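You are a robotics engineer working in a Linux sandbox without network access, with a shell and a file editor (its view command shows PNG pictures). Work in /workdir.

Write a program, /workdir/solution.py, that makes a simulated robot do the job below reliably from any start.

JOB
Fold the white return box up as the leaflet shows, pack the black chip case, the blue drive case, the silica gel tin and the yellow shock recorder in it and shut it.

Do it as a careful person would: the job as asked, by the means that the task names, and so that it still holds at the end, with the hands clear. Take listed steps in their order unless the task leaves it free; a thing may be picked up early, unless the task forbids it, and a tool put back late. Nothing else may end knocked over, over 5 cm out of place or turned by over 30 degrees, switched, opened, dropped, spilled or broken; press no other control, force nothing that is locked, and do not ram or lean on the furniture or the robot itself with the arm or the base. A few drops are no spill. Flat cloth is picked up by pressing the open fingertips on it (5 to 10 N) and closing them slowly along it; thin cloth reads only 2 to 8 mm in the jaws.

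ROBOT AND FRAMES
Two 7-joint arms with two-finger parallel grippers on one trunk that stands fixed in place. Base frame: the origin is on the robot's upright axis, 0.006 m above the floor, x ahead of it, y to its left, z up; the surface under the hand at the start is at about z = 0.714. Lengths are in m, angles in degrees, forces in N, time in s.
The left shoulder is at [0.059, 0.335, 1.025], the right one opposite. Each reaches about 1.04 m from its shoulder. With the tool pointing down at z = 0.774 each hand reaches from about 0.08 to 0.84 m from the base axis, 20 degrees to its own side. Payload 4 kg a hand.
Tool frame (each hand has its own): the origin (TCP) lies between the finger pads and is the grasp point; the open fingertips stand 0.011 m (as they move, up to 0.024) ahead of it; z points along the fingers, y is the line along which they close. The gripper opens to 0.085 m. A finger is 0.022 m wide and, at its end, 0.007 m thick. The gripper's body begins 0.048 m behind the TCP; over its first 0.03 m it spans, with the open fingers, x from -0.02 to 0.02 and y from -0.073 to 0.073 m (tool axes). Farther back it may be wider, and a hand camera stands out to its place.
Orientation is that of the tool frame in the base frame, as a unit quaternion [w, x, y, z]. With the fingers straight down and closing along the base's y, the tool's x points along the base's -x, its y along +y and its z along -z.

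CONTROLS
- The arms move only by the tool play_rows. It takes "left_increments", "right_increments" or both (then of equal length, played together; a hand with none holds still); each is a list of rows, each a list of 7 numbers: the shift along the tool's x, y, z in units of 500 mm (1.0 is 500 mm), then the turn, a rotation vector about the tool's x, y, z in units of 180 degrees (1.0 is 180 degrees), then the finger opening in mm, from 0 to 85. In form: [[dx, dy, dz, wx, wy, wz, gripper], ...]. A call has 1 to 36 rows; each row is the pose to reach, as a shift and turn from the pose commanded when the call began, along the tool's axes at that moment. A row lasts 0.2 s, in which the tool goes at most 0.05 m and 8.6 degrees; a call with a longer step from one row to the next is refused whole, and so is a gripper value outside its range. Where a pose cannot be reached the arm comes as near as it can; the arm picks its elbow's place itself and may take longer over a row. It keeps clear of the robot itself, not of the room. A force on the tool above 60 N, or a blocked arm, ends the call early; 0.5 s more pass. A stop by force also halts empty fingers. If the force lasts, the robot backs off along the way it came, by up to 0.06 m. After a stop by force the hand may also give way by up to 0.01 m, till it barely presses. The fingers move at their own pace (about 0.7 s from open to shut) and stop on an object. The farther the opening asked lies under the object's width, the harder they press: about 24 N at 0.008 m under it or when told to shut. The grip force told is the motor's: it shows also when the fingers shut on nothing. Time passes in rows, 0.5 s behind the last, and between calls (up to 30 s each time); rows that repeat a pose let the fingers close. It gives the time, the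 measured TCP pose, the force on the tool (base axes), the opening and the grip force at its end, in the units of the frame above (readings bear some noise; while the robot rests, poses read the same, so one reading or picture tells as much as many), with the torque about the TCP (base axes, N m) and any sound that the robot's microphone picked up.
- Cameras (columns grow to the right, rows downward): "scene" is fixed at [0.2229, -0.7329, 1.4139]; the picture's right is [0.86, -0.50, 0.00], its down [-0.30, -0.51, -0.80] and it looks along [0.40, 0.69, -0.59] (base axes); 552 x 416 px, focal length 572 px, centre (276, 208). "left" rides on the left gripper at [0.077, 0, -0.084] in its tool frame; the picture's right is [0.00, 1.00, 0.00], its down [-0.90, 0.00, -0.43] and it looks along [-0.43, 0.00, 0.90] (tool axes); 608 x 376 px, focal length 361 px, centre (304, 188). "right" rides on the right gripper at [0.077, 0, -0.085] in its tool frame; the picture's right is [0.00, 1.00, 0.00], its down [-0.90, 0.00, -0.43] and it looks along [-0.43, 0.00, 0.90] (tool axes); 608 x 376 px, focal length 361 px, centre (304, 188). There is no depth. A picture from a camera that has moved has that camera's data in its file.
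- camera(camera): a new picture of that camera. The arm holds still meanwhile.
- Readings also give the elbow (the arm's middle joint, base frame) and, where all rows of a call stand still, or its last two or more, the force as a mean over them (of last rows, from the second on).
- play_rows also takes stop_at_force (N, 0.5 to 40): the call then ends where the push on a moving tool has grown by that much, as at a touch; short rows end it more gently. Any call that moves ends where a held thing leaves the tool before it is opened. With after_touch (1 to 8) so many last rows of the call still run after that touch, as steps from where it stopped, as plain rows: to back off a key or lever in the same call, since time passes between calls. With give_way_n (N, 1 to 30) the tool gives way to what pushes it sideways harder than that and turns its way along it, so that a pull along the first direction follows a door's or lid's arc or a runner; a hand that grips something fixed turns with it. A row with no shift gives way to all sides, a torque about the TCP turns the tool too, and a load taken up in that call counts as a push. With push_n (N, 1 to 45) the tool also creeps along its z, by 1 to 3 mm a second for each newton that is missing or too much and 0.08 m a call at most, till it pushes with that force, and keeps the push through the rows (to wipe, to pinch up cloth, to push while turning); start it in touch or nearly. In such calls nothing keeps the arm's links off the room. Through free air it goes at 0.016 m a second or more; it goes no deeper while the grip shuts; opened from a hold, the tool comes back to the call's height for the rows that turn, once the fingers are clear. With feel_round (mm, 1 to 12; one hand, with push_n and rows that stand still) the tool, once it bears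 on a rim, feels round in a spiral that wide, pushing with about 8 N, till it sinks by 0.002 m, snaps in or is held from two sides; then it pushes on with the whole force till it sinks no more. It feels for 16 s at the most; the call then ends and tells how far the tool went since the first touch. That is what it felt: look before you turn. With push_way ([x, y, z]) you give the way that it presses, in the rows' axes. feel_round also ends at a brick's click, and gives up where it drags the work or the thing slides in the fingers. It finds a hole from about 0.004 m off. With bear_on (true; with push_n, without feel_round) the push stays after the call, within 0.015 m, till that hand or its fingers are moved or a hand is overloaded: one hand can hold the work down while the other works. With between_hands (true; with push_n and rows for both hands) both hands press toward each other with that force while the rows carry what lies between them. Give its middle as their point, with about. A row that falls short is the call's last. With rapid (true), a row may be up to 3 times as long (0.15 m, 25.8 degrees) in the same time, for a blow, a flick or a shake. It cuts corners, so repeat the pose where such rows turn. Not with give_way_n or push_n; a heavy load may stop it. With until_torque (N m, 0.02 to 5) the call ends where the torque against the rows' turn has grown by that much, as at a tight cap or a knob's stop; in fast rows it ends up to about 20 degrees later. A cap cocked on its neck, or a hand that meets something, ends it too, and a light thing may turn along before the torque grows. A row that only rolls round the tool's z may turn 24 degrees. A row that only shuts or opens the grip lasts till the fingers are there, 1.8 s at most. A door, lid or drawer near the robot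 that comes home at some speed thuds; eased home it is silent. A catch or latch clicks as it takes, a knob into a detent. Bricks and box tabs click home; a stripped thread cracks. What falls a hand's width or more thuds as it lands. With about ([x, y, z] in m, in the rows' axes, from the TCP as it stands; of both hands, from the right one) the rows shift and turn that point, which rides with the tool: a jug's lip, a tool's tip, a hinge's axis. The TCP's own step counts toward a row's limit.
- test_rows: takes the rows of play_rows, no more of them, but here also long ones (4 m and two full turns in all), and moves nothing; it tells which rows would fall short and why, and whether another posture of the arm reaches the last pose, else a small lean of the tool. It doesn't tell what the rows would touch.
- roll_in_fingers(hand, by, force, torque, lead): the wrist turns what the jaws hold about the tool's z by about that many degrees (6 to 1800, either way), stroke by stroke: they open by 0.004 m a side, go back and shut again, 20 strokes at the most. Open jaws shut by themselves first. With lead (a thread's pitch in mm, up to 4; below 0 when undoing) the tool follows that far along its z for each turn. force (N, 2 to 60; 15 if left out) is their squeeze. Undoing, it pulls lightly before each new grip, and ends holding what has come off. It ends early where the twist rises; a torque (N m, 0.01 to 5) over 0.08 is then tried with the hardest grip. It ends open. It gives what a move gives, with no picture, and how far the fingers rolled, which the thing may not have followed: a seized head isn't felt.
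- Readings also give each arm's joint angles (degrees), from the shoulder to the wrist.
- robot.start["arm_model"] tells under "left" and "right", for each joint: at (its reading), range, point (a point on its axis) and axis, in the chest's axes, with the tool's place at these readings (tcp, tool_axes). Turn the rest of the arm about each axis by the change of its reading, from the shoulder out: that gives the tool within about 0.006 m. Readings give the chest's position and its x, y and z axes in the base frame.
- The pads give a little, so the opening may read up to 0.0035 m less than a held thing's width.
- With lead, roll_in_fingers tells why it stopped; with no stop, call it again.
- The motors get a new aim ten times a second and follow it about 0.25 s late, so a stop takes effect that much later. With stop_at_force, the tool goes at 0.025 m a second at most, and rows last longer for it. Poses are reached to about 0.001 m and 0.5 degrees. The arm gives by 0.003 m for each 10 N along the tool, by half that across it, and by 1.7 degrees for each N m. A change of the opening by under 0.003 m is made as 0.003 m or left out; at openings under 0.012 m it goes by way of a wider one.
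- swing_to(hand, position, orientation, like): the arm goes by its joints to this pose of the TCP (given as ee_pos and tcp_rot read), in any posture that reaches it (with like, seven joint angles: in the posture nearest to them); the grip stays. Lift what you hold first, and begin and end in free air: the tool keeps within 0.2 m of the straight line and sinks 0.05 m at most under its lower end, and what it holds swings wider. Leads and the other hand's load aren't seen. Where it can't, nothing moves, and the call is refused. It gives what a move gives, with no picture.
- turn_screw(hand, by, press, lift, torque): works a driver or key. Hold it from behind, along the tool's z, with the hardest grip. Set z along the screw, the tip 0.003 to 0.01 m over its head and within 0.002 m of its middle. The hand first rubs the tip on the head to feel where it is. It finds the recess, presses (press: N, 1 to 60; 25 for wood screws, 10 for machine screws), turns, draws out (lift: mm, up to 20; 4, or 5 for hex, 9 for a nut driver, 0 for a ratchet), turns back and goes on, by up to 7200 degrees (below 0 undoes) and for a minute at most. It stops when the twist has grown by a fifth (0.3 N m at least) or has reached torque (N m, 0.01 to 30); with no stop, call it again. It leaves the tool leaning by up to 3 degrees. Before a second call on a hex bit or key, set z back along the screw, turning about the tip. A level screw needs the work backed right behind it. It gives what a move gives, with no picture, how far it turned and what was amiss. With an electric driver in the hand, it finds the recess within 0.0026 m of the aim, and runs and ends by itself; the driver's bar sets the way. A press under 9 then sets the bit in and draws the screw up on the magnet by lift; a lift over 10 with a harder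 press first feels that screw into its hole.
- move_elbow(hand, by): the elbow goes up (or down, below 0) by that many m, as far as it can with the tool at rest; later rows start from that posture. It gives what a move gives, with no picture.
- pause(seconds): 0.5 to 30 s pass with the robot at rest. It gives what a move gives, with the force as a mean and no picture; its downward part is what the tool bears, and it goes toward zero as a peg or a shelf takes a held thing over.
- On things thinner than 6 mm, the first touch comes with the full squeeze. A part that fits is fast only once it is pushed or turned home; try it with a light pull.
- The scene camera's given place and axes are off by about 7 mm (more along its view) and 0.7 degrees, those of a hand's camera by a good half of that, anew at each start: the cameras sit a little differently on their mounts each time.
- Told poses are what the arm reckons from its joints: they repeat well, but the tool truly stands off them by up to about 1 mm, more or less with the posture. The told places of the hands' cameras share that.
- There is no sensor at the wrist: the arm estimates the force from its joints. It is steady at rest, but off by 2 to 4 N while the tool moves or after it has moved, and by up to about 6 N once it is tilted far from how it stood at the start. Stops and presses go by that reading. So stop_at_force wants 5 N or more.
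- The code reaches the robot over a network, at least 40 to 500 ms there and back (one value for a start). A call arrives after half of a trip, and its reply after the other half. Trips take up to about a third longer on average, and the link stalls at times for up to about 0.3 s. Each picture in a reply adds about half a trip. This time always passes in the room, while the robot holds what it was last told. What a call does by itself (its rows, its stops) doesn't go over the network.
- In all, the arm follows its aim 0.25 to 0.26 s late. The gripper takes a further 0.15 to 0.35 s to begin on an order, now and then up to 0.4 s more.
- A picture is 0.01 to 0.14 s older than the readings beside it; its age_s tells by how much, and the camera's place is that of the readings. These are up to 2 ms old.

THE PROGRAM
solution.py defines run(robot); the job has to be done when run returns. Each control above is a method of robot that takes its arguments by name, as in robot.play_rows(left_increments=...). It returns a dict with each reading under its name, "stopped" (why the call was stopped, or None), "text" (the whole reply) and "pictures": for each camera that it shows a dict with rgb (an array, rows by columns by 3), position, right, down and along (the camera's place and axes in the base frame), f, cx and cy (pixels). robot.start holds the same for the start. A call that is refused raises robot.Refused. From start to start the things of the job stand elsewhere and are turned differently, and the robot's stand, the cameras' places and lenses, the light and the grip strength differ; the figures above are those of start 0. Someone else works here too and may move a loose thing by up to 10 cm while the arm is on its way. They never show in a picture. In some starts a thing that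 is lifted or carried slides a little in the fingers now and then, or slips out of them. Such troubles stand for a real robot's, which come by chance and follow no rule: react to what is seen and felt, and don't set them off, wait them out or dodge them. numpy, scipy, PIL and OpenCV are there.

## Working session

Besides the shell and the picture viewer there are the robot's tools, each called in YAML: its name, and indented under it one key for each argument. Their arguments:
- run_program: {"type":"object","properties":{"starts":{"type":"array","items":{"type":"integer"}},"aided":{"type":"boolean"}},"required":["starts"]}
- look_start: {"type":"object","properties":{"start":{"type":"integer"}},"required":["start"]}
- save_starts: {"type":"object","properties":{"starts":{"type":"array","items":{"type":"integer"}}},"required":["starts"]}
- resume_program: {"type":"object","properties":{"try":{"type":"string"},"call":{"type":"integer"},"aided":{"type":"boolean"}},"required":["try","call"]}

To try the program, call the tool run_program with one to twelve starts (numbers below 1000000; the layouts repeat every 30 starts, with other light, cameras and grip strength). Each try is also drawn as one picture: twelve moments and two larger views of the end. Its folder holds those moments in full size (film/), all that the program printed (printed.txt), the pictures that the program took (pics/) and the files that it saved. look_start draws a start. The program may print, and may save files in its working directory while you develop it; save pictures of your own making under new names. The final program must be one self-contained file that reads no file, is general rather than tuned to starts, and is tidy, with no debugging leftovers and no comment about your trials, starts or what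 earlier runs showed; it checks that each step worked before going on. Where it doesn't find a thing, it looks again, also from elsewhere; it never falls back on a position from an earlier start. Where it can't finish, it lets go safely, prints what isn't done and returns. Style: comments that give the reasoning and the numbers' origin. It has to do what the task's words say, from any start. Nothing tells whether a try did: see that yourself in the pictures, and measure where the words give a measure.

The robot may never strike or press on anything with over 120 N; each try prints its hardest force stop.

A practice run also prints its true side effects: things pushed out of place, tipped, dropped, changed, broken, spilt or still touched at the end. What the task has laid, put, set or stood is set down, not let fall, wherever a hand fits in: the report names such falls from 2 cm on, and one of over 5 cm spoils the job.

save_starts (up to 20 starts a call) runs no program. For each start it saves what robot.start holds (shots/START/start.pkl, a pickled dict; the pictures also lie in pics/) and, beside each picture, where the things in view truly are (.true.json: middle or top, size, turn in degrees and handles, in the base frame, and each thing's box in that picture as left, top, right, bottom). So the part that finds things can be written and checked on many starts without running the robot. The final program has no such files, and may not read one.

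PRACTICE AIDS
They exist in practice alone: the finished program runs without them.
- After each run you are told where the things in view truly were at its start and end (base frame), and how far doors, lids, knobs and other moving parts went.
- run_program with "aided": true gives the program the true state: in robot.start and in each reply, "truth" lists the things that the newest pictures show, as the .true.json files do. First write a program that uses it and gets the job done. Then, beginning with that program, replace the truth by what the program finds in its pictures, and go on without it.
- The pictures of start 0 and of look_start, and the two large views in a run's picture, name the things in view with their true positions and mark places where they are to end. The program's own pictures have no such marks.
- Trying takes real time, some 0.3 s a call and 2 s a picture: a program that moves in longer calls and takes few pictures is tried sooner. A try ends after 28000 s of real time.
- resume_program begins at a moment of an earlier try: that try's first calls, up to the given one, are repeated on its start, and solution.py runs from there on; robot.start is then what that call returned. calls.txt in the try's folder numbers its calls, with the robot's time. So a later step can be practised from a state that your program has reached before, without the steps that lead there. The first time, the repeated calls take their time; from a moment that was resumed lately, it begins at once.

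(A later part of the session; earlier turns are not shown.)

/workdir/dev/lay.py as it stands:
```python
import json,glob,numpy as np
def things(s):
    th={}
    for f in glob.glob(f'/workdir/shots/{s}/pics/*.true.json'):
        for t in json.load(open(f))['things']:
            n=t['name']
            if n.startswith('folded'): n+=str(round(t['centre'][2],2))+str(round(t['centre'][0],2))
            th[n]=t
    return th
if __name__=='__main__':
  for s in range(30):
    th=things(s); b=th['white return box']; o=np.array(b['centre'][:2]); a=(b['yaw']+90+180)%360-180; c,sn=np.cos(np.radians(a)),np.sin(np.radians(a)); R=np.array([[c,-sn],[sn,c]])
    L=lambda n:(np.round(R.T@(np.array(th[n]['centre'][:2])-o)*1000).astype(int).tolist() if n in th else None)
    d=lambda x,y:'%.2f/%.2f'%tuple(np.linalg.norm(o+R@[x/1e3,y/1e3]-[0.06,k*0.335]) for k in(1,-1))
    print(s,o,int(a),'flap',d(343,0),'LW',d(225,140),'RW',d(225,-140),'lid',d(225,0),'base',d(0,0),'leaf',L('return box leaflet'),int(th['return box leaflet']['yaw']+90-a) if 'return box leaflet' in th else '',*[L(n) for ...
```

```bash
cd /workdir; cat src/e_bench.py; cat src/z_run.py
```

```text
# ------------------------------------------------- looking and getting about

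class Bench:
    """What is known about the table, the box and the parts, and how the hands get about there."""

    def __init__(self, robot):
        self.robot, self.arms = robot, Arms(robot)
        self.mounts = {hand: np.zeros(6) for hand in HANDS}
        self.box = self.table = self.holder = None
        self.parts, self.packed, self.locked = {}, {}, {}

    def toward_shoulder(self, hand, point=0 * X):
        """The level direction from a point to the hand's shoulder, both in the box frame."""
        return unit(level(self.box.to_box(SHOULDER[hand]) - point))

    def route(self, hand, pose):
        """Up, across at the lowest height that clears the card, and down to the pose."""
        for height in self.box['z'] + steps(90, 330, 40):
            ends = [shifted(end, excess(height - tip_of(end)[2]) * Z) for end in (self.arms.aim[hand], pose)]
            across = crossing(hand, *ends, self.arms.joints[hand][-1])
            if self.box.gap(across) > 15:
                break
        return across + [pose]

    def approach(self, hand, plans):
        """Takes the hand to the start of the first plan that the arm can follow, and returns it.

        A plan is a list of paths.  An elbow that has drifted may rule them all
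        out; then the arm takes a fresh posture high above the card and tries again.
        """
        plans = [plan for plan in plans if all(235 < stretch(hand, pose) < REACH - 15 for pose in sum(plan, []))]
        for afresh in (self.arms.is_twisted(hand), True):
            if afresh and plans:
                self.unwind(hand)
            for plan in plans:
                route = self.route(hand, plan[0][0])
                if self.arms.can(hand, route + sum(plan, [])):
                    try:
                        self.arms.move({hand: route})
                    except OutOfReach:
                        break
                    self.arms.adopt(hand)
                    return plan
        raise Failed(f'the {hand} arm cannot get there')

    def unwind(self, hand):
        k, aim, height = SIDE[hand], self.arms.aim[hand], self.box.rim()[:, 0, 2].max() + 110
        self.arms.move({hand: [shifted(aim, excess(height - aim.tcp[2]) * Z)]})
        self.arms.swing(hand, Pose(vec(450, 300 * k, height + 60), tool(-k * Y, 20 * k * Y), aim.grip))

    def release(self):
        """Takes the holding finger off the floor, gently so that the card doesn't jump."""
        if self.holder:
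            hand, self.holder = self.holder, None
            self.arms.move({hand: [opened(shifted(self.arms.at[hand], 8 * Z), 0)]}, 7)
            self.park(hand)

    def park(self, hand):
        """Puts the hand out of the other one's way, on its own side."""
        k = SIDE[hand]
        R = tool(-k * Y, 20 * k * Y)
        self.approach(hand, ([[Pose(vec(x, self.box['y'] + k * y, self.box['z'] + 240), R,
                                    self.arms.aim[hand].grip)]] for y in (260, 200) for x in (420, 500)))

    def hold(self, hand, spot, brace):
        """Pins the floor to the table with one shut hand.

        It presses with 40 N, and with 8 N toward `brace`, from where the other hand will push.
        """
        def plans():
            for lean in (0, -12, -24, 12):
                for camera in (-side, side):
                    R = tool(camera, 24 * side + lean * X)
                    poses = [self.box.pose(spot + (CARD + dip(R) + z) * Z, R) for z in (12, 0, -8)]
                    yield [poses[:1], poses[1:]]

        arms, side = self.arms, SIDE[hand] * Y
        if self.holder != OTHER[hand]:
            self.park(OTHER[hand])
        self.release()
        _, press = self.approach(hand, plans())
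        free = arms.force[hand]
        arms.move({hand: press}, 6)
        self.holder = hand
        arms.bear(hand, 38 * Z - 8 * self.box.R @ brace, free)
        self.box['z'] = tip_of(arms.at[hand])[2] - dip(press[0].R) - CARD + 0.6

    def picture(self, hand):
        return View(self.robot.camera(camera=hand)['pictures'][hand], hand, self.arms.at, self.mounts[hand])

    def view(self, hand, target, offset, rolls=(0, 30, -30, 60, 90, 135)):
        """A picture of the target from `offset` away (box frame), or from as near there as can be."""
        def plans():
            for way in (0, 60, 120, 200):
                eye = target + offset + way * home
                along = unit(target - eye)
                for roll in rolls:
                    side = turn(Z, roll * SIDE[hand]) @ (-SIDE[hand] * Y)
                    up = unit(side - along * (side @ along))
                    R = self.box.R @ np.column_stack([up, np.cross(along, up), along]) @ turn(Y, CAMERA_TILT)
                    pose = Pose(self.box.to_base(eye) - R @ CAMERA, R, OPEN)
                    if self.box.gap([pose]) > 20:
                        yield [[pose]]

        home = self.toward_shoulder(hand, target + offset)
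        self.approach(hand, plans())
        return self.picture(hand)

    def locate(self, views, *unsure):
        """Fits the box to the views, first near its known place and then within 110 mm of it.

        Each of `unsure` gives the ranges of creases that have moved and are searched together.
        """
        moved = [name for ranges in unsure for name in ranges]
        sure = [name for name in PANELS if not any(name in carried_by(crease) for crease in moved)]
        near, wide = [(15, 15, 4, 9, 2), (1.5, 5, 0.6, 5, 1.2)], [(110, 37, 30, 25, 4)]
        best, found = 0.6, None
        for searches, panels in ((near, PANELS), (wide + near, sure), (wide + near, PANELS)):
            box = self.box
            for span, count, swing, turns, blur in searches:
                around = grid(*[np.linspace(-span, span, count)] * 2, np.linspace(-swing, swing, turns))
                box = search_place(box, views, box.place + around, blur, panels)
            for ranges in unsure:
                box = search_angles(box, views, ranges, sum((carried_by(name, moved) for name in ranges), []))
            bent = {name: 5 if name in moved else 2 for name in CREASES
                    if abs(box[name]) > 5 and name not in self.locked}
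            box = fit(box, views, {'x': 5, 'y': 5, 'yaw': 2, **bent})
            if support(box, views) > best:
                best, found = support(box, views), box
            if best > 0.8:
                break
        self.box = found or self.box
        return bool(found)

    def look(self, hand, target, offset, *unsure):
        """Looks at the box; where that fails, again from high over the whole of it."""
        first = self.view(hand, target, offset)
        if not (self.locate([first], *unsure)
                or self.locate([first, self.view(hand, 50 * X, vec(-40, 60 * SIDE[hand], 400))], *unsure)):
            raise Failed('the box is not found')

    def expect(self, name, low, high):
        if not low <= self.box[name] <= high:
            raise Failed(f'the {name} stands at {self.box[name]:.0f} degrees')

    def note_parts(self, views):
        """Notes where the parts are, and tells which ones the views show."""
        sightings = {name: find_part(part, views, self.box.origin + PART_HEIGHT * Z, 480)
                     for name, part in PARTS.items()}
        seen = {name: sighting for name, sighting in sightings.items() if sighting}
        self.parts.update(seen)
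        return seen

    def gap_to_parts(self, points, but=None):
        """How far the points lie, seen from above, from the nearest part on the table."""
        gaps = np.full(points.shape[:-1], 1000.0)
        for name, sighting in self.parts.items():
            if name != but:
                off = abs((points - sighting.at) @ turn(Z, sighting.yaw))[..., :2] - vec(*PARTS[name][:2]) / 2
                gaps = np.minimum(gaps, np.linalg.norm(excess(off), axis=-1) - excess(-off.max(-1)))
        return gaps

    def crowding(self, pose, but):
        """How near the hand comes to the card, the other parts and whatever else is on the table.

        The heights of those other things aren't known, so they count less higher up.
        """
        balls, radii = hand_balls(pose, with_body=True)
        heights = balls[:, 2] - radii - self.box['z']
        return (excess(6 - self.box.gap([pose]))
                + excess(6 + radii - self.gap_to_parts(balls, but))[heights < PART_HEIGHT + 6].max(initial=0)
                + (excess(radii - self.table.clearance(balls)) * np.interp(heights, [30, 60], [1, 0.1])).max())

    def cost_of_places(self, places, wrists, overhang):
        """How badly each place (x, y, yaw) suits the box, counting the way there.

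        `wrists` tells for each hand where in the box frame its wrist has to get to.
        """
        rim = self.box.to_box(self.box.rim()[::9, 0])
        cost = 0.1 * np.linalg.norm((places - self.box.place) * [1, 1, 2], axis=1)
        cost += 4 * excess(-overhang - self.table.margin(placed(PANELS['floor'].outline, places)).min(1))
        cost += 2 * excess(20 - self.table.short_of_board(placed(rim, places)).min(1))
        for part in (1 / 3, 2 / 3, 1):
            points = placed(rim, self.box.place + part * (places - self.box.place))
            cost += 10 * excess(15 * part - self.table.clearance(points).min(1))
            gap = self.gap_to_parts(points).min(1)
            cost += 3 * excess(-gap) + 0.3 * excess(15 * part - gap)
        return cost + sum(strain(hand, placed(points, places) + self.box['z'] * Z).max(1)
                          for hand, points in wrists.items())


# -------------------------------------------------------------------- the job

ATTEMPTS = 4
STEPS = [
    ('finding the flat box', find_blank),
    ('bringing it within reach', lambda bench: None),
    ('folding the right side', fold_side, 'right'),
    ('folding the left side', fold_side, 'left'),
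    ('folding the left ears', fold_ears, 'left'),
    ('folding the right ears', fold_ears, 'right'),
    ('raising the front wall', raise_front),
    ('locking the front wall', lock_front),
    *((f'packing the {name}', pack, name) for name in PARTS),
    ('raising the back wall and the lid', raise_lid),
    ('folding the wings and the flap', bend_wings_and_flap),
    ('shutting the lid', shut_lid),
]


def let_go(bench):
    """Takes all push off the hands, opens them if they grip, and draws them back."""
    arms, bench.holder = bench.arms, None
    arms.move({hand: [opened(arms.at[hand], arms.aim[hand].grip)] for hand in HANDS}, 5)
    for hand in HANDS:
        if 1.5 < arms.at[hand].grip < 24 or arms.holds(hand):
            arms.grip(hand, min(arms.at[hand].grip + 20, OPEN))
        if bench.box and bench.box.gap([arms.at[hand]]) < 40:
            arms.move({hand: [backed(arms.aim[hand], 60)]}, 15)
    if bench.box:
        for hand in HANDS:
            bench.park(hand)


def attempt(bench, step, *details):
    try:
        step(bench, *details)
        return True
    except (Failed, bench.robot.Refused) as trouble:
        print('Trouble:', trouble)
        return False


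def work(bench, todo):
    for k, (name, *step) in enumerate(todo):
        for _ in range(ATTEMPTS):
            if attempt(bench, *step):
                break
            attempt(bench, let_go)
        else:
            print('Not done:', ', '.join(name for name, *_ in todo[k:]))
            return
    print('The box is folded, packed and shut.')


def run(robot):
    work(Bench(robot), STEPS)
```

```bash
cd /workdir; cat src/f_tray.py
```

```text
# ---------------------------------------------------------- finding the blank

def find_blank(bench):
    """Finds the blank, the table and the parts, and how the hand cameras really sit."""
    arms, mounts = bench.arms, list(bench.mounts.values())
    free = {'x': 20, 'y': 20, 'z': 20, 'yaw': 5}
    for hand, y in (('left', 230), ('right', -130)):
        R = tool(-SIDE[hand] * Y, CAMERA_TILT * SIDE[hand] * Y)
        arms.swing(hand, Pose(vec(530, y, 1270) - R @ CAMERA, R, OPEN))
    high = [bench.picture(hand) for hand in HANDS]
    box = Box.flat(x=0, y=0, z=718, yaw=0)
    box = search_place(box, high, grid(steps(300, 750, 15), steps(-200, 380, 15), steps(-60, 110, 5)), 7,
                       index=np.flatnonzero(RIM_INNER & (RIM_CREASE == ''))[::3])
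    box = search_place(box, high, box.place + grid(steps(-15, 15, 3), steps(-15, 15, 3), steps(-5, 5, 1)), 3)
    box = fit(box, high, free, (8, 5, 3, 2), mounts)
    if support(box, high) < 0.6:
        raise Failed('the flat box is not found')
    bench.box = box
    # Near views with the cameras turned another way tell their shifts from their tilts.
    near = [bench.view(hand, vec(50, 0, 0), box.R.T @ vec(0, 110 * k, 290), rolls)
            for hand, k in SIDE.items() for rolls in ((150, 120, 90, 60), (-30, 0, 30))]
    bench.box = fit(box, high + near, free, (6, 3, 2, 2), mounts)
    if min(support(bench.box, [view]) for view in near) < 0.6:
        raise Failed('the box has moved')
    bench.note_parts(high)
    bench.table = Table(bench.box, high, bench.parts.values())


def shift_blank(bench):
    """Slides the blank under one finger until its floor is on the table and within reach."""
    wrists = {'left': [(130, 150, 350), (0, 215, 330), (-125, 150, 350)],
              'right': [(130, -150, 350), (140, -70, 350), (0, -215, 330), (-240, 0, 330)]}
    shifts = grid(steps(-120, 120, 8), steps(-120, 120, 8), [0])
    places = bench.box.place + shifts
    costs = bench.cost_of_places(places, wrists, -12)
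    for name, edge in EDGES.items():
        if bench.box[name] < 20:
            spots = edge.at(0) + np.outer([-40, 0, 40], np.cross(edge.outward, Z))
            costs += 30 * bench.table.brink(placed(spots, places)).min(1)
    shift = shifts[costs.argmin()]
    if costs[len(costs) // 2] - costs.min() > 6:
        bench.hold('left', 40 * X, bench.box.R.T @ unit(shift))
        arms = bench.arms
        before, pressed = tip_of(arms.at['left']), arms.aim['left']
        arms.move({'left': [shifted(pressed, 8 * Z), shifted(pressed, shift + 8 * Z)]}, 10)
        bench.box['x'], bench.box['y'], _ = bench.box.origin + tip_of(arms.at['left']) - before
        bench.release()


# ------------------------------------------------------------ walls and ears

def pad_press(angle):
    """How far a pad aims into an edge that it lifts: the flatter the card, the more friction it needs."""
    return np.interp(angle, [20, 60, 90], [17, 7, 0])


class Edge:
    """The free edge of a panel with a level crease, worked with the pad of one open finger."""

    GRIP = 30

    def __init__(self, crease, outward, width):
        self.crease, self.outward, self.width = crease + CARD / 2 * Z, outward, width

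    def at(self, angle, beyond=0):
        return self.crease + (self.width + beyond) * arc(self.outward, angle)

    def catch(self):
        """The fingertip slides along the table until its pad presses on the edge with about 20 N."""
        return [level(self.at(0, beyond)) + z * Z for beyond, z in ((6, -2), (-20, -2), (-20, 0))]

    def scoop(self, lift):
        """Friction lifts the edge; let go, it stays some 8 degrees up and a fingertip fits under it."""
        up = [self.at(a, -20) for a in [*steps(3, lift, 7), lift, lift, lift, lift]]
        down = [self.at(35, -3), self.at(22, 3), self.at(15, 8)]
        return up + down + [level(self.at(0, beyond)) - Z for beyond in (8, -17)]

    def behind(self, angle):
        """The fingertip's place when the pad has pushed the edge round to this angle."""
        return (self.at(angle) - 10 * arc(self.outward, max(angle, 90))
                - self.outward * pad_press(angle))

    def plans(self, bench, hand, paths):
        """The paths at those spots along the edge where the finger has room on the table."""
        def crowding(shift):
            finger = self.at(0, 15) + np.outer(shift + vec(-11, 0, 11), along)
            return (excess(16 - bench.gap_to_parts(bench.box.to_base(finger)).min())
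                    + 10 * bench.table.brink(bench.box.to_base(self.at(0) + shift * along)))

        along = np.cross(self.outward, Z)
        along *= np.sign(along @ bench.toward_shoulder(hand, self.at(0)))
        ways = grid([0, 20, -20, 40, -40, 60, -60], [0, 10, 20, 30, -15], [-1, 1])
        for shift, lean, camera in sorted(ways, key=lambda w: 4 * crowding(w[0]) + abs(w[0]) / 8 + abs(w[1])):
            R = turn(np.cross(Z, along), lean) @ tool(camera * along, 10 * self.outward)
            aside = np.sign(R[:, 1] @ self.outward) * self.GRIP / 2
            yield [[bench.box.pose(point + shift * along + dip(R) * Z, R, self.GRIP, aside) for point in path]
                   for path in paths]


EDGES = {'left side': Edge(HALF_Y * Y, Y, WALL), 'right side': Edge(-HALF_Y * Y, -Y, WALL),
         'front wall': Edge(-(HALF_X + WALL + WALL_TOP / 2) * X, -X, INNER_WALL + WALL_TOP / 2)}


def come_down(bench, hand, plans):
    """Like approach, but it makes sure that the fingers have not come down on something."""
    free = bench.arms.force[hand][2]
    plan = bench.approach(hand, plans)
    if bench.arms.force[hand][2] - free > 9:
        raise Failed(f'something is under the {hand} hand')
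    return plan


def look_at_half(bench, hand):
    bench.look(hand, vec(0, 130 * SIDE[hand], 0), vec(0, 20 * SIDE[hand], 300), {hand + ' side': (0, 112)},
               {hand + ' front ear': (-50, 110)}, {hand + ' back ear': (-50, 110)})


def fold_side(bench, hand):
    """Bends one side wall to 165 degrees for 10 s, from where it springs back to upright."""
    name, outward, arms = hand + ' side', SIDE[hand] * Y, bench.arms
    edge = EDGES[name]
    shift_blank(bench)
    bench.hold(OTHER[hand], -32 * outward, outward)
    look_at_half(bench, hand)
    angle = bench.box[name]
    beside = edge.at(angle) + 7 * outward + (8 if angle < 20 else -10) * Z
    _, scoop, bend, ease = come_down(bench, hand, edge.plans(bench, hand, [
        [beside], edge.catch() + edge.scoop(55) if angle < 20 else [],
        [edge.behind(a) for a in steps(max(angle, 14), 165, 8)],
        [edge.behind(a) for a in steps(165, 66, 17)] + [edge.at(66, 20)]]))
    arms.move({hand: scoop}, 5)
    arms.move({hand: bend}, 10)
    arms.wait(10)
    arms.move({hand: ease})
    bench.box[name] = 92
    look_at_half(bench, hand)
    bench.expect(name, 86, 112)


def bend_ear(bench, hand, end, angle, seconds):
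    """Sweeps an ear inward with a shut fingertip, low down so as to spare the side's crease."""
    def outer(a):
        return vec(j * sin(a), k * cos(a), 0)

    def spot(R, a, gap=0):
        # A finger that leans over the ear meets its top edge, 35 mm higher, first.
        thickness = 11 * abs(outer(a) @ R[:, :2]).sum() + excess(35 * outer(a) @ R[:, 2] / -R[2, 2])
        return (vec(j * EAR_X, k * HALF_Y, 14) + np.interp(a, [30, 120], [50, 42]) * outer(a + 90)
                + (CARD / 2 + gap + thickness) * outer(a))

    def plans():
        # Up to 45 degrees, a push on the top edge would wedge the ear's foot against the card below.
        way = bench.toward_shoulder(hand, vec(j * 130, k * 100, 0))
        for a in (0, 45):
            way = unit(way + excess(-way @ outer(a)) * outer(a))
        for lean in (0, 10, 20, 30):
            for camera in (X, -X):
                R = tool(camera, lean * way + 3 * outer(20))
                yield [[bench.box.pose(point, R) for point in path] for path in (
                    [spot(R, start, 8)], [spot(R, a) for a in steps(start, angle, 14)],
                    [spot(R, a) for a in steps(angle, 70, 20)] + [spot(R, 70) + 55 * Z])]

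    name, k, j = f'{hand} {end} ear', SIDE[hand], 1 if end == 'back' else -1
    start = bench.box[name]
    _, bend, ease = come_down(bench, hand, plans())
    bench.arms.move({hand: bend})
    bench.arms.wait(seconds)
    bench.arms.move({hand: ease})
    bench.box[name] = 92


def straighten_side(bench, hand):
    """Bending its ears leaves a side leaning out by some 6 degrees: pushes it back upright."""
    def plans():
        for lean in (0, -12, -24):
            for camera in (X, -X):
                poses = [bench.box.pose(vec(0, SIDE[hand] * y, 35), tool(camera, lean * X)) for y in (132, 109)]
                yield [poses[:1], poses[1:] * 3 + poses[:1]]

    bench.arms.move({hand: bench.approach(hand, plans())[1]}, 6)


def fold_ears(bench, hand):
    """Folds both ears of one side in, just past square so that they don't push the walls out."""
    shift_blank(bench)
    if bench.holder != OTHER[hand]:
        bench.hold(OTHER[hand], -32 * SIDE[hand] * Y, 0 * Y)
        look_at_half(bench, hand)
    for end, angle in (('front', 161), ('back', 165)):
        now = bench.box[f'{hand} {end} ear']
        if now < 88:
            bend_ear(bench, hand, end, angle, 5 if now < 60 else 15)
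    straighten_side(bench, hand)
    look_at_half(bench, hand)
    bench.expect(hand + ' front ear', 80, 105)
    bench.expect(hand + ' back ear', 88, 108)


def inner_wall(wall, fold, distance, y=0):
    """A point on the front wall's inner leaf, with the wall and the leaf at these angles."""
    return (vec(-HALF_X, y, CARD / 2) + (WALL + WALL_TOP / 2) * arc(-X, wall)
            + distance * arc(-X, wall + fold))


def look_at_front(bench):
    bench.look('right', vec(-30, -20, 0), vec(-40, -130, 290),
               {'front wall': (0, 96), 'inner wall': (-10, 100)})


def raise_front(bench):
    """Lifts the front wall by the edge of its inner leaf and holds it upright for 8 s."""
    def behind(wall, fold):
        return (inner_wall(wall, fold, edge.width) - 13 * arc(-X, max(wall + fold, 90))
                + X * pad_press(wall + fold))

    arms, edge = bench.arms, EDGES['front wall']
    shift_blank(bench)
    bench.hold('left', vec(40, 10, 0), -X)
    look_at_front(bench)
    box = bench.box
    if box['front wall'] > 38:
        return
    free_edge = inner_wall(box['front wall'], box['wall top'] + box['inner wall'], edge.width)
    flat = free_edge[2] < 18
    angles = [(0, f) for f in steps(20, 50, 6)] + [(a, np.interp(a, [40, 90], [50, 36])) for a in steps(6, 90, 6)]
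    _, scoop, lift, ease = come_down(bench, 'right', edge.plans(bench, 'right', [
        [edge.at(0, 7) + 8 * Z if flat else free_edge - vec(7, 0, 10)], edge.catch() + edge.scoop(65) if flat else [],
        [behind(*pair) for pair in angles if inner_wall(*pair, edge.width)[2] > free_edge[2]],
        [behind(a, np.interp(a, [40, 85], [20, 35])) for a in steps(85, 40, 8)] + [vec(-155, 0, 115)]]))
    arms.move({'right': scoop}, 5)
    arms.move({'right': lift}, 11)
    arms.wait(8)
    arms.move({'right': ease})
    bench.box.update({'front wall': 51, 'wall top': 7, 'inner wall': 10})
    look_at_front(bench)
    bench.expect('front wall', 38, 96)


def at_front(hand, leans=(0, -8, 8)):
    """Ways (y, tool axes) for a hand to stand over the front wall beside the other one."""
    side = SIDE[hand] * Y
    for lean in leans:
        yield 55 * side[1], tool(side, 12 * side + lean * X)
        yield 45 * side[1], tool(-side, 30 * side + lean * X)


def roll_front(bench):
    """The right fingertips roll the inner leaf over the ears and down inside.

    A stage is the wall's angle, the leaf's angle and how far along the leaf they press.
    """
    def plans():
        points = [inner_wall(*stage) for stage in stages]
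        for y, R in at_front('right', leans):
            yield [[box.pose(point + y * Y, R, 0, FINGER_THICKNESS * np.sign(R[0, 1]))
                    for point in [points[0] + vec(-20, 0, 45)] + points]]

    box = bench.box
    rising = steps(min(box['front wall'] - 6, 40), 88, 6)
    if box['wall top'] + box['inner wall'] < 60:
        # A short push close behind the top strip starts its outer crease, which would otherwise
        # leave all the bending to the inner one.  Pushed at its far end, the leaf bends both alike.
        leans = 0, -8, 8
        stages = [(a, np.interp(a, [40, 88], [20, 35]), np.interp(a, [64, 88], [36, 19])) for a in rising]
        stages += [(88, f, 17) for f in steps(45, 95, 10)] + [(88, 70, 22), (88, 60, 32)]
        stages += [(88, f, np.interp(f, [60, 110], [41, 45])) for f in steps(60, 126, 6)]
    else:
        # With the leaf bent already, they push the wall itself and keep it up by rubbing over
        # its top, tilted like a ski so as not to catch in the creases.
        leans = -14, -8, 0
        stages = [(a, 0, -11) for a in rising] + [(88, 0, 3), (88, 62, 10)]
        stages += [(88, np.interp(d, [15, 45], [102, 126]), d) for d in steps(15, 45, 6)]
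    bench.arms.move({'right': bench.approach('right', plans())[0]}, 12)
    if np.linalg.norm(bench.arms.at['right'].tcp - bench.arms.aim['right'].tcp) > 13:
        raise Failed('the inner leaf has not gone down')
    box.update({'front wall': 88, 'wall top': 70, 'inner wall': 68})


def squeeze_front(bench):
    """The left jaws straddle the wall and draw the inner leaf up to it.

    The outer pad first pushes the wall back to its place and then stays there.
    While the jaws are wide, their knuckles let in no more than 42 mm of the wall.
    """
    def plans():
        for y, R in at_front('left'):
            z = 15 + 2.7 * dip(R)
            stages = [(-118, 0, 85), (-88.5, 0, 66), (-88.5, 0, 52), (-88.5, 0, 40), (-88.5, 0, 28),
                      (-88.5, 4, 20), (-88.5, 8, 11)]
            yield [[bench.box.pose(vec(-75.5, y, height), R, OPEN) for height in (75, z)],
                   [bench.box.pose(vec(pad + grip / 2, y, z - lower), R, grip)
                    for pad, lower, grip in stages for _ in range(2)]]

    down, squeeze = bench.approach('left', plans())
    bench.arms.move({'left': down}, 12)
    bench.arms.move({'left': squeeze}, 4)
    bench.arms.grip('left', 0)
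    if not 7 < bench.arms.at['left'].grip < 26:
        raise Failed('the inner leaf has not come up to the wall')


def help_squeeze(bench):
    """Where the tabs drag on the floor, one pair of jaws is too weak: the right one joins in."""
    above, down = bench.approach('right', ([[bench.box.pose(vec(-82, y, z + dip(R)), R, 44) for z in (75, 8)]]
                                           for y, R in at_front('right')))[0]
    bench.arms.move({'right': [down]}, 12)
    for grip in (0, 0, 44):
        bench.arms.grip('right', grip)
    bench.arms.move({'right': [above]}, 15)


def press_tabs(bench):
    """Presses the inner leaf's tabs into the floor's slots.

    The slots are barely wider than the tabs, which stand over them when the left
    jaws are about 10 mm apart.  The right fingers bear on the wall's top while
    the jaws stay there or pass there, with forces to suit soft and stiff card.
    """
    arms = bench.arms
    above, on_top = bench.approach('right', (
        [[bench.box.pose(vec(-83, -55, z), tool(camera, vec(lean, -6, 0))) for z in (100, 57)]]
        for lean in (0, -8, 8) for camera in (X, -X, -Y)))[0]
    arms.move({'right': [shifted(on_top, 8 * Z)]}, 20)
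    free = arms.force['right']
    arms.move({'right': [shifted(on_top, -6 * Z)]}, 3)
    for width, force in ((10, 44), (13, 42), (13, 28), (10.6, 49), (13, 49), (13, 35)):
        arms.bear('right', 15 * Z, free)
        for grip in (0, width):
            arms.grip('left', grip)
        arms.bear('right', force * Z, free)
        for grip in (7, 0, 11):
            arms.grip('left', grip)
        if arms.clicks >= 2:
            break
    arms.grip('left', arms.at['left'].grip + 19)
    arms.bear('right', 47 * Z, free)
    arms.move({'left': [backed(arms.aim['left'], 70)]}, 12)
    arms.move({'right': [shifted(on_top, 5 * Z), above]}, 8)
    if arms.clicks < 2:
        raise Failed('the tabs have not clicked')


def lock_front(bench):
    """Folds the inner leaf down over the ears and locks it; each of its two tabs clicks."""
    if bench.arms.clicks < 2:
        if not bench.holder:
            bench.box.update({'front wall': 50, 'wall top': 40, 'inner wall': 45})
            look_at_front(bench)
            bench.hold('left', vec(40, 10, 0), -X)
        roll_front(bench)
        bench.release()
        squeeze_front(bench)
        if bench.arms.at['left'].grip > 12:
            help_squeeze(bench)
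        press_tabs(bench)
    bench.locked = dict.fromkeys(('front wall', 'wall top', 'inner wall', 'left front ear', 'right front ear'), 90)
    bench.box.update(bench.locked)
    bench.park('right')
    bench.look('left', vec(0, 0, 0), vec(0, 40, 300))
```

```bash
cd /workdir; ls runs/066_start11 | head -40; cut -c1-260 runs/066_start11/log.txt | head -60; cat runs/066_start11/printed.txt | cut -c1-200 | head
```

```text
calls.txt
film
film.png
joints.txt
log.txt
look007.pkl
look008.pkl
look009.pkl
look010.pkl
look011.pkl
look012.pkl
look013.pkl
look014.pkl
look015.pkl
look016.pkl
look017.pkl
look020.pkl
look021.pkl
look022.pkl
look023.pkl
look024.pkl
look025.pkl
look026.pkl
look027.pkl
look028.pkl
look029.pkl
look030.pkl
look031.pkl
look032.pkl
look033.pkl
look034.pkl
look035.pkl
look036.pkl
look037.pkl
look038.pkl
look039.pkl
parts006.pkl
parts017.pkl
parts020.pkl
parts021.pkl
== 0 finding the flat box t=0.0
  4s x=575 y=105 yaw=26 
  9s 
  9s pic1 left 
  9s pic2 right 
  18s l[66 38 189] F[-1 -1 -3] g85 L[-4 -4]c60 
  18s pic3 left 
  25s l[92 85 169] F[-2 -1 -0] g85 L[20 40]c-121 
  25s pic4 left 
  29s r[5 -39 183] F[-0 0 -2] g85 L[-22 4]c-64 
  29s pic5 right 
  35s r[22 -89 170] F[2 -0 4] g85 L[-7 -44]c98 
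  35s pic6 right 
  PARTS black 0.93[-295 -124]e2 blue  0.83[-253 -64]e2 silic 0.94[-50 -196]e1 yello 0.79[41 -275]e3
== 1 bringing it within reach t=34.8
== 2 folding the right side t=34.8
  43s r[-252 -162 229] F[-0 -1 2] g85 L[-9 -18]c64 
  46s l[39 -0 19] F[-2 -1 1] g0.0 L[-0 24]c-90 
  47s l[41 0 7] F[-3 2 12] g0.0 L[-0 24]c-90 
  48s l[41 0 7] F[-2 4 28] g0.0 L[-1 24]c-90 
  49s l[41 0 7] F[3 2 32] g0.0 L[-1 25]c-90 
  50s l[41 0 7] F[3 1 35] g0.0 L[-2 25]c-91 
  52s l[-34 -6 7] F[10 3 22] g0.0 L[-1 25]c-90 x=516 y=69 
  54s l[41 1 16] F[0 -3 -2] g0.0 L[-1 25]c-90 x=513  heard: thud
  58s l[30 266 219] F[-1 -1 1] g0.0 L[8 18]c-116 
  59s r[-193 -192 230] F[-0 0 2] g85 L[-9 -18]c64 
  63s l[-1 32 19] F[-0 -2 -1] g0.0 L[0 24]c-90 
  64s l[0 32 7] F[-2 3 16] g0.0 L[-0 24]c-90 
  66s l[0 32 6] F[-4 10 33] g0.0 L[-0 24]c-90 
  66s l[0 32 7] F[-2 8 35] g0.0 L[-1 24]c-90 
  70s r[-0 -169 179] F[-0 -2 2] g85 L[0 -29]c90 
  70s pic7 right 
  LOOK True sup 0.97 err [-0.4 -1.7 0.4 -0.3] RBE 2/0 RS 0/0 RFE 0/0 0.9s
  74s r[-39 -145 13] F[-2 0 1] g30 L[0 -10]c0 y=67 
  83s r[-40 -146 6] F[-3 2 2] g30 L[-0 -10]c-0 RS=12 
  85s r[-38 -134 3] F[-3 -14 7] g32 L[-0 -9]c-1 
  90s r[-38 -56 25] F[-7 -11 20] g32 L[-0 -9]c-0 RFE=-23 RBE=-23 RS=146 
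  100s RFE=-72 RBE=-72 RS=159 
  102s r[-40 -116 69] F[-0 -1 2] g30 L[-0 -10]c-0 RFE=-41 RBE=-41 RS=94 
  106s r[-1 -171 179] F[-0 -1 2] g85 L[-1 -29]c90 
  106s pic8 right 
  LOOK True sup 0.96 err [-0.8 -0.5 0.4 0.4] RBE -40/-41 RS 95/94 RFE -42/-41 0.9s
== 3 folding the left side t=105.9
  111s r[-197 -188 230] F[-1 0 2] g85 L[-9 -18]c64 
  112s l[-3 32 14] F[0 -2 1] g0.0 L[-1 24]c-91 
  116s l[27 266 218] F[-1 -0 1] g0.0 L[8 18]c-116 
  120s l[39 -1 19] F[-2 -1 2] g0.0 L[0 24]c-90 
  121s l[41 1 7] F[-2 4 18] g0.0 L[-0 24]c-90 
  122s l[41 1 7] F[-1 0 28] g0.0 L[-1 25]c-90 
  123s l[40 1 7] F[3 -1 34] g0.0 L[-1 25]c-90 
  124s l[40 1 7] F[5 -3 36] g0.0 L[-2 26]c-90 
  125s l[34 7 7] F[7 -4 21] g0.0 L[-2 25]c-90 x=506 y=69 
  126s l[41 2 14] F[1 -0 -0] g0.0 L[-1 25]c-90 x=503 
  130s l[34 265 218] F[0 -1 -1] g0.0 L[9 18]c-116 
  132s l[36 263 217] F[-2 -1 1] g0.0 L[9 18]c-116 
  136s r[-1 -31 21] F[-0 0 1] g0.0 L[0 -24]c90 
  138s r[1 -32 6] F[-5 -2 14] g0.0 L[0 -24]c90 
  139s r[1 -32 6] F[-6 -7 29] g0.0 L[-0 -24]c90 
  140s r[1 -32 6] F[-4 -7 34] g0.0 L[-1 -24]c90 
  141s r[1 -32 6] F[-2 -7 37] g0.0 L[-1 -24]c90 
Trouble: the blue drive case is not found
Trouble: the blue drive case is not found
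Trouble: the blue drive case is not found
```

```bash
cd /workdir; grep -n -E "==|thud|Trouble|FAIL|PARTS" runs/066_start20/log.txt | cut -c1-220 | head -40; python dev/lay.py 2>/dev/null | cut -c1-200
```

```text
1:== 0 finding the flat box t=0.0
15:  PARTS black 0.95[-174 -206]e1 blue  0.77[36 -249]e3 silic 0.91[-50 -222]e1 yello 0.74[124 -266]e1
16:== 1 bringing it within reach t=34.1
17:== 2 folding the right side t=34.1
45:== 3 folding the left side t=111.8
74:== 4 folding the left ears t=187.4
88:== 5 folding the right ears t=230.3
100:FAILED fold_ears right something is under the right hand
106:== 5 folding the right ears t=264.2
126:  303s r[-50 -71 12] F[-1 -1 4] g0.0 L[-1 -3]c-0 RFE=164 RS=92  heard: thud, thud
138:== 6 raising the front wall t=335.7
159:== 7 locking the front wall t=403.3
198:== 8 packing the black chip case t=483.6
203:  PARTS silic 0.91[58 -166]e1 yello 0.70[235 -205]e2
208:  PARTS blue  0.81[145 -191]e1 silic 0.90[57 -166]e2 yello 0.80[233 -206]e1
213:  PARTS blue  0.71[142 -193]e4 silic 0.90[59 -165]e1
218:  PARTS blue  0.84[146 -190]e1 silic 0.96[58 -166]e1 yello 0.80[234 -206]e1
223:  PARTS blue  0.66[157 -250]e59 silic 0.95[58 -165]e1
224:FAILED pack black chip case the black chip case is not found
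228:== 8 packing the black chip case t=529.5
233:  PARTS silic 0.92[58 -166]e1 yello 0.74[237 -205]e3
238:  PARTS blue  0.81[144 -190]e2 silic 0.92[57 -166]e2 yello 0.80[233 -206]e1
243:  PARTS blue  0.70[142 -193]e4 silic 0.89[58 -166]e1
248:  PARTS blue  0.85[146 -191]e1 silic 0.96[58 -166]e1 yello 0.81[234 -206]e1
253:  PARTS blue  0.66[157 -250]e59 silic 0.95[58 -165]e1
254:FAILED pack black chip case the black chip case is not found
258:== 8 packing the black chip case t=572.9
263:  PARTS silic 0.91[58 -166]e1 yello 0.73[237 -205]e3
268:  PARTS blue  0.81[145 -191]e1 silic 0.90[57 -166]e2 yello 0.80[234 -205]e1
273:  PARTS blue  0.70[142 -193]e4 silic 0.90[59 -165]e1
278:  PARTS blue  0.85[146 -190]e1 silic 0.96[58 -166]e1 yello 0.80[234 -206]e1
283:  PARTS blue  0.67[155 -250]e59 silic 0.96[58 -165]e1
284:FAILED pack black chip case the black chip case is not found
0 [0.49  0.116] 20 flap 0.76/0.94 LW 0.59/0.89 RW 0.74/0.80 lid 0.66/0.83 base 0.48/0.62 leaf None  [-262, -60] [-163, -140] [-80, -189] [19, -222]
1 [0.486 0.1  ] 14 flap 0.77/0.92 LW 0.61/0.87 RW 0.75/0.76 lid 0.67/0.81 base 0.49/0.61 leaf None  [-192, -160] [-86, -189] [168, -156] [84, -188]
2 [0.455 0.093] -18 flap 0.80/0.79 LW 0.68/0.82 RW 0.72/0.61 lid 0.68/0.71 base 0.46/0.58 leaf None  [-74, -212] [16, -203] [132, -192] [196, -182]
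3 [0.45  0.243] -10 flap 0.74/0.89 LW 0.64/0.93 RW 0.65/0.71 lid 0.63/0.82 base 0.40/0.70 leaf None  [-114, -288] [-33, -232] [48, -204] [217, -206]
4 [0.531 0.104] -5 flap 0.85/0.91 LW 0.72/0.90 RW 0.79/0.74 lid 0.74/0.81 base 0.52/0.64 leaf None  [-125, -227] [-16, -225] [137, -212] [220, -207]
5 [0.5   0.042] 55 flap 0.64/0.92 LW 0.46/0.79 RW 0.71/0.84 lid 0.58/0.80 base 0.53/0.58 leaf None  [-143, -204] [-15, -213] [83, -285] [212, -200]
6 [0.568 0.093] -9 flap 0.90/0.93 LW 0.76/0.92 RW 0.82/0.75 lid 0.78/0.83 base 0.56/0.66 leaf [321, -403] -2 [-219, -142] [128, -194] [-107, -232] [8, -211]
7 [ 0.472 -0.026] 2 flap 0.83/0.82 LW 0.67/0.78 RW 0.81/0.67 lid 0.73/0.71 base 0.55/0.52 leaf [320, -424] -8 [-194, -194] [-85, -207] [51, -204] [157, -210]
8 [ 0.539 -0.033] 5 flap 0.89/0.89 LW 0.72/0.83 RW 0.87/0.74 lid 0.78/0.77 base 0.60/0.57 leaf None  [-297, 8] [-218, -162] [-56, -198] [38, -210]
9 [0.556 0.113] -2 flap 0.87/0.95 LW 0.73/0.93 RW 0.81/0.78 lid 0.76/0.84 base 0.54/0.67 leaf None  [-213, -153] [-200, -228] [-86, -245] [101, -219]
10 [0.543 0.109] -11 flap 0.87/0.90 LW 0.74/0.91 RW 0.79/0.73 lid 0.75/0.81 base 0.53/0.66 leaf None  [-124, -246] [-43, -249] [73, -240] [-175, -165]
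11 [0.575 0.105] 26 flap 0.83/1.01 LW 0.66/0.93 RW 0.82/0.88 lid 0.73/0.90 base 0.56/0.68 leaf None  [-296, -124] [-254, -63] [-50, -196] [43, -275]
12 [0.55  0.095] 40 flap 0.75/0.99 LW 0.57/0.89 RW 0.78/0.89 lid 0.67/0.88 base 0.55/0.65 leaf None  [-192, -169] [-130, -204] [9, -230] [118, -300]
13 [ 0.502 -0.002] 61 flap 0.61/0.88 LW 0.43/0.74 RW 0.70/0.82 lid 0.57/0.76 base 0.56/0.55 leaf None  [-105, -230] [-14, -240] [81, -253] [183, -252]
14 [0.39  0.091] -10 flap 0.73/0.76 LW 0.59/0.78 RW 0.67/0.58 lid 0.62/0.67 base 0.41/0.54 leaf None  [17, -264] [240, -167] [333, -109] [122, -210]
15 [0.623 0.098] 66 flap 0.71/1.02 LW 0.53/0.87 RW 0.79/0.97 lid 0.66/0.91 base 0.61/0.71 leaf None  [-224, -139] [-133, -193] [-43, -201] [54, -208]
16 [0.498 0.075] 21 flap 0.77/0.93 LW 0.60/0.86 RW 0.76/0.79 lid 0.67/0.81 base 0.51/0.60 leaf None  [51, -196] [-49, -198] [224, -208] [141, -202]
17 [0.47  0.129] 12 flap 0.76/0.92 LW 0.60/0.88 RW 0.72/0.76 lid 0.65/0.81 base 0.46/0.62 leaf None  [-112, -218] [-19, -256] [74, -229] [147, -223]
18 [0.419 0.103] 11 flap 0.72/0.86 LW 0.56/0.83 RW 0.69/0.70 lid 0.61/0.75 base 0.43/0.57 leaf None  [-48, -223] [43, -212] [133, -243] [224, -191]
19 [0.563 0.111] 25 flap 0.82/1.01 LW 0.65/0.93 RW 0.81/0.87 lid 0.72/0.89 base 0.55/0.67 leaf None  [-177, -205] [-75, -234] [13, -216] [138, -221]
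20 [0.566 0.117] 39 flap 0.77/1.02 LW 0.59/0.92 RW 0.79/0.91 lid 0.69/0.90 base 0.55/0.68 leaf None  [-176, -205] [37, -250] [-51, -222] [123, -267]
21 [0.452 0.122] 25 flap 0.71/0.93 LW 0.54/0.87 RW 0.70/0.78 lid 0.61/0.81 base 0.45/0.60 leaf None  [-218, -160] [-115, -208] [132, -310] [59, -277]
22 [0.4  0.24] 24 flap 0.65/0.97 LW 0.50/0.93 RW 0.62/0.81 lid 0.55/0.86 base 0.35/0.67 leaf None  [-33, -214] [255, -207] [58, -217] [176, -220]
23 [0.451 0.092] 2 flap 0.77/0.86 LW 0.62/0.84 RW 0.73/0.69 lid 0.66/0.75 base 0.46/0.58 leaf None  [-46, -217] [90, -229] [-124, -202] [180, -195]
24 [0.544 0.075] 67 flap 0.62/0.95 LW 0.44/0.80 RW 0.71/0.90 lid 0.57/0.84 base 0.55/0.63 leaf None  [-207, -167] [-93, -191] [-24, -206] [101, -215]
25 [0.47  0.092] 25 flap 0.73/0.92 LW 0.56/0.85 RW 0.73/0.78 lid 0.63/0.81 base 0.48/0.59 leaf None  [-162, -219] [-61, -210] [83, -241] [204, -208]
26 [0.409 0.083] 17 flap 0.69/0.85 LW 0.53/0.81 RW 0.68/0.70 lid 0.59/0.74 base 0.43/0.54 leaf None  [-134, -203] [-19, -223] [73, -239] [177, -232]
27 [0.543 0.144] 33 flap 0.77/1.02 LW 0.60/0.93 RW 0.77/0.89 lid 0.68/0.90 base 0.52/0.68 leaf None  [-260, -91] [-182, -154] [-59, -212] [16, -252]
28 [0.506 0.147] 15 flap 0.78/0.96 LW 0.63/0.92 RW 0.75/0.81 lid 0.68/0.86 base 0.48/0.66 leaf None  [-192, -145] [-70, -199] [63, -235] [136, -263]
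29 [0.486 0.04 ] 66 flap 0.57/0.89 LW 0.39/0.75 RW 0.66/0.83 lid 0.53/0.78 base 0.52/0.57 leaf None  [-46, -213] [-124, -215] [-187, -134] [175, -230]
```

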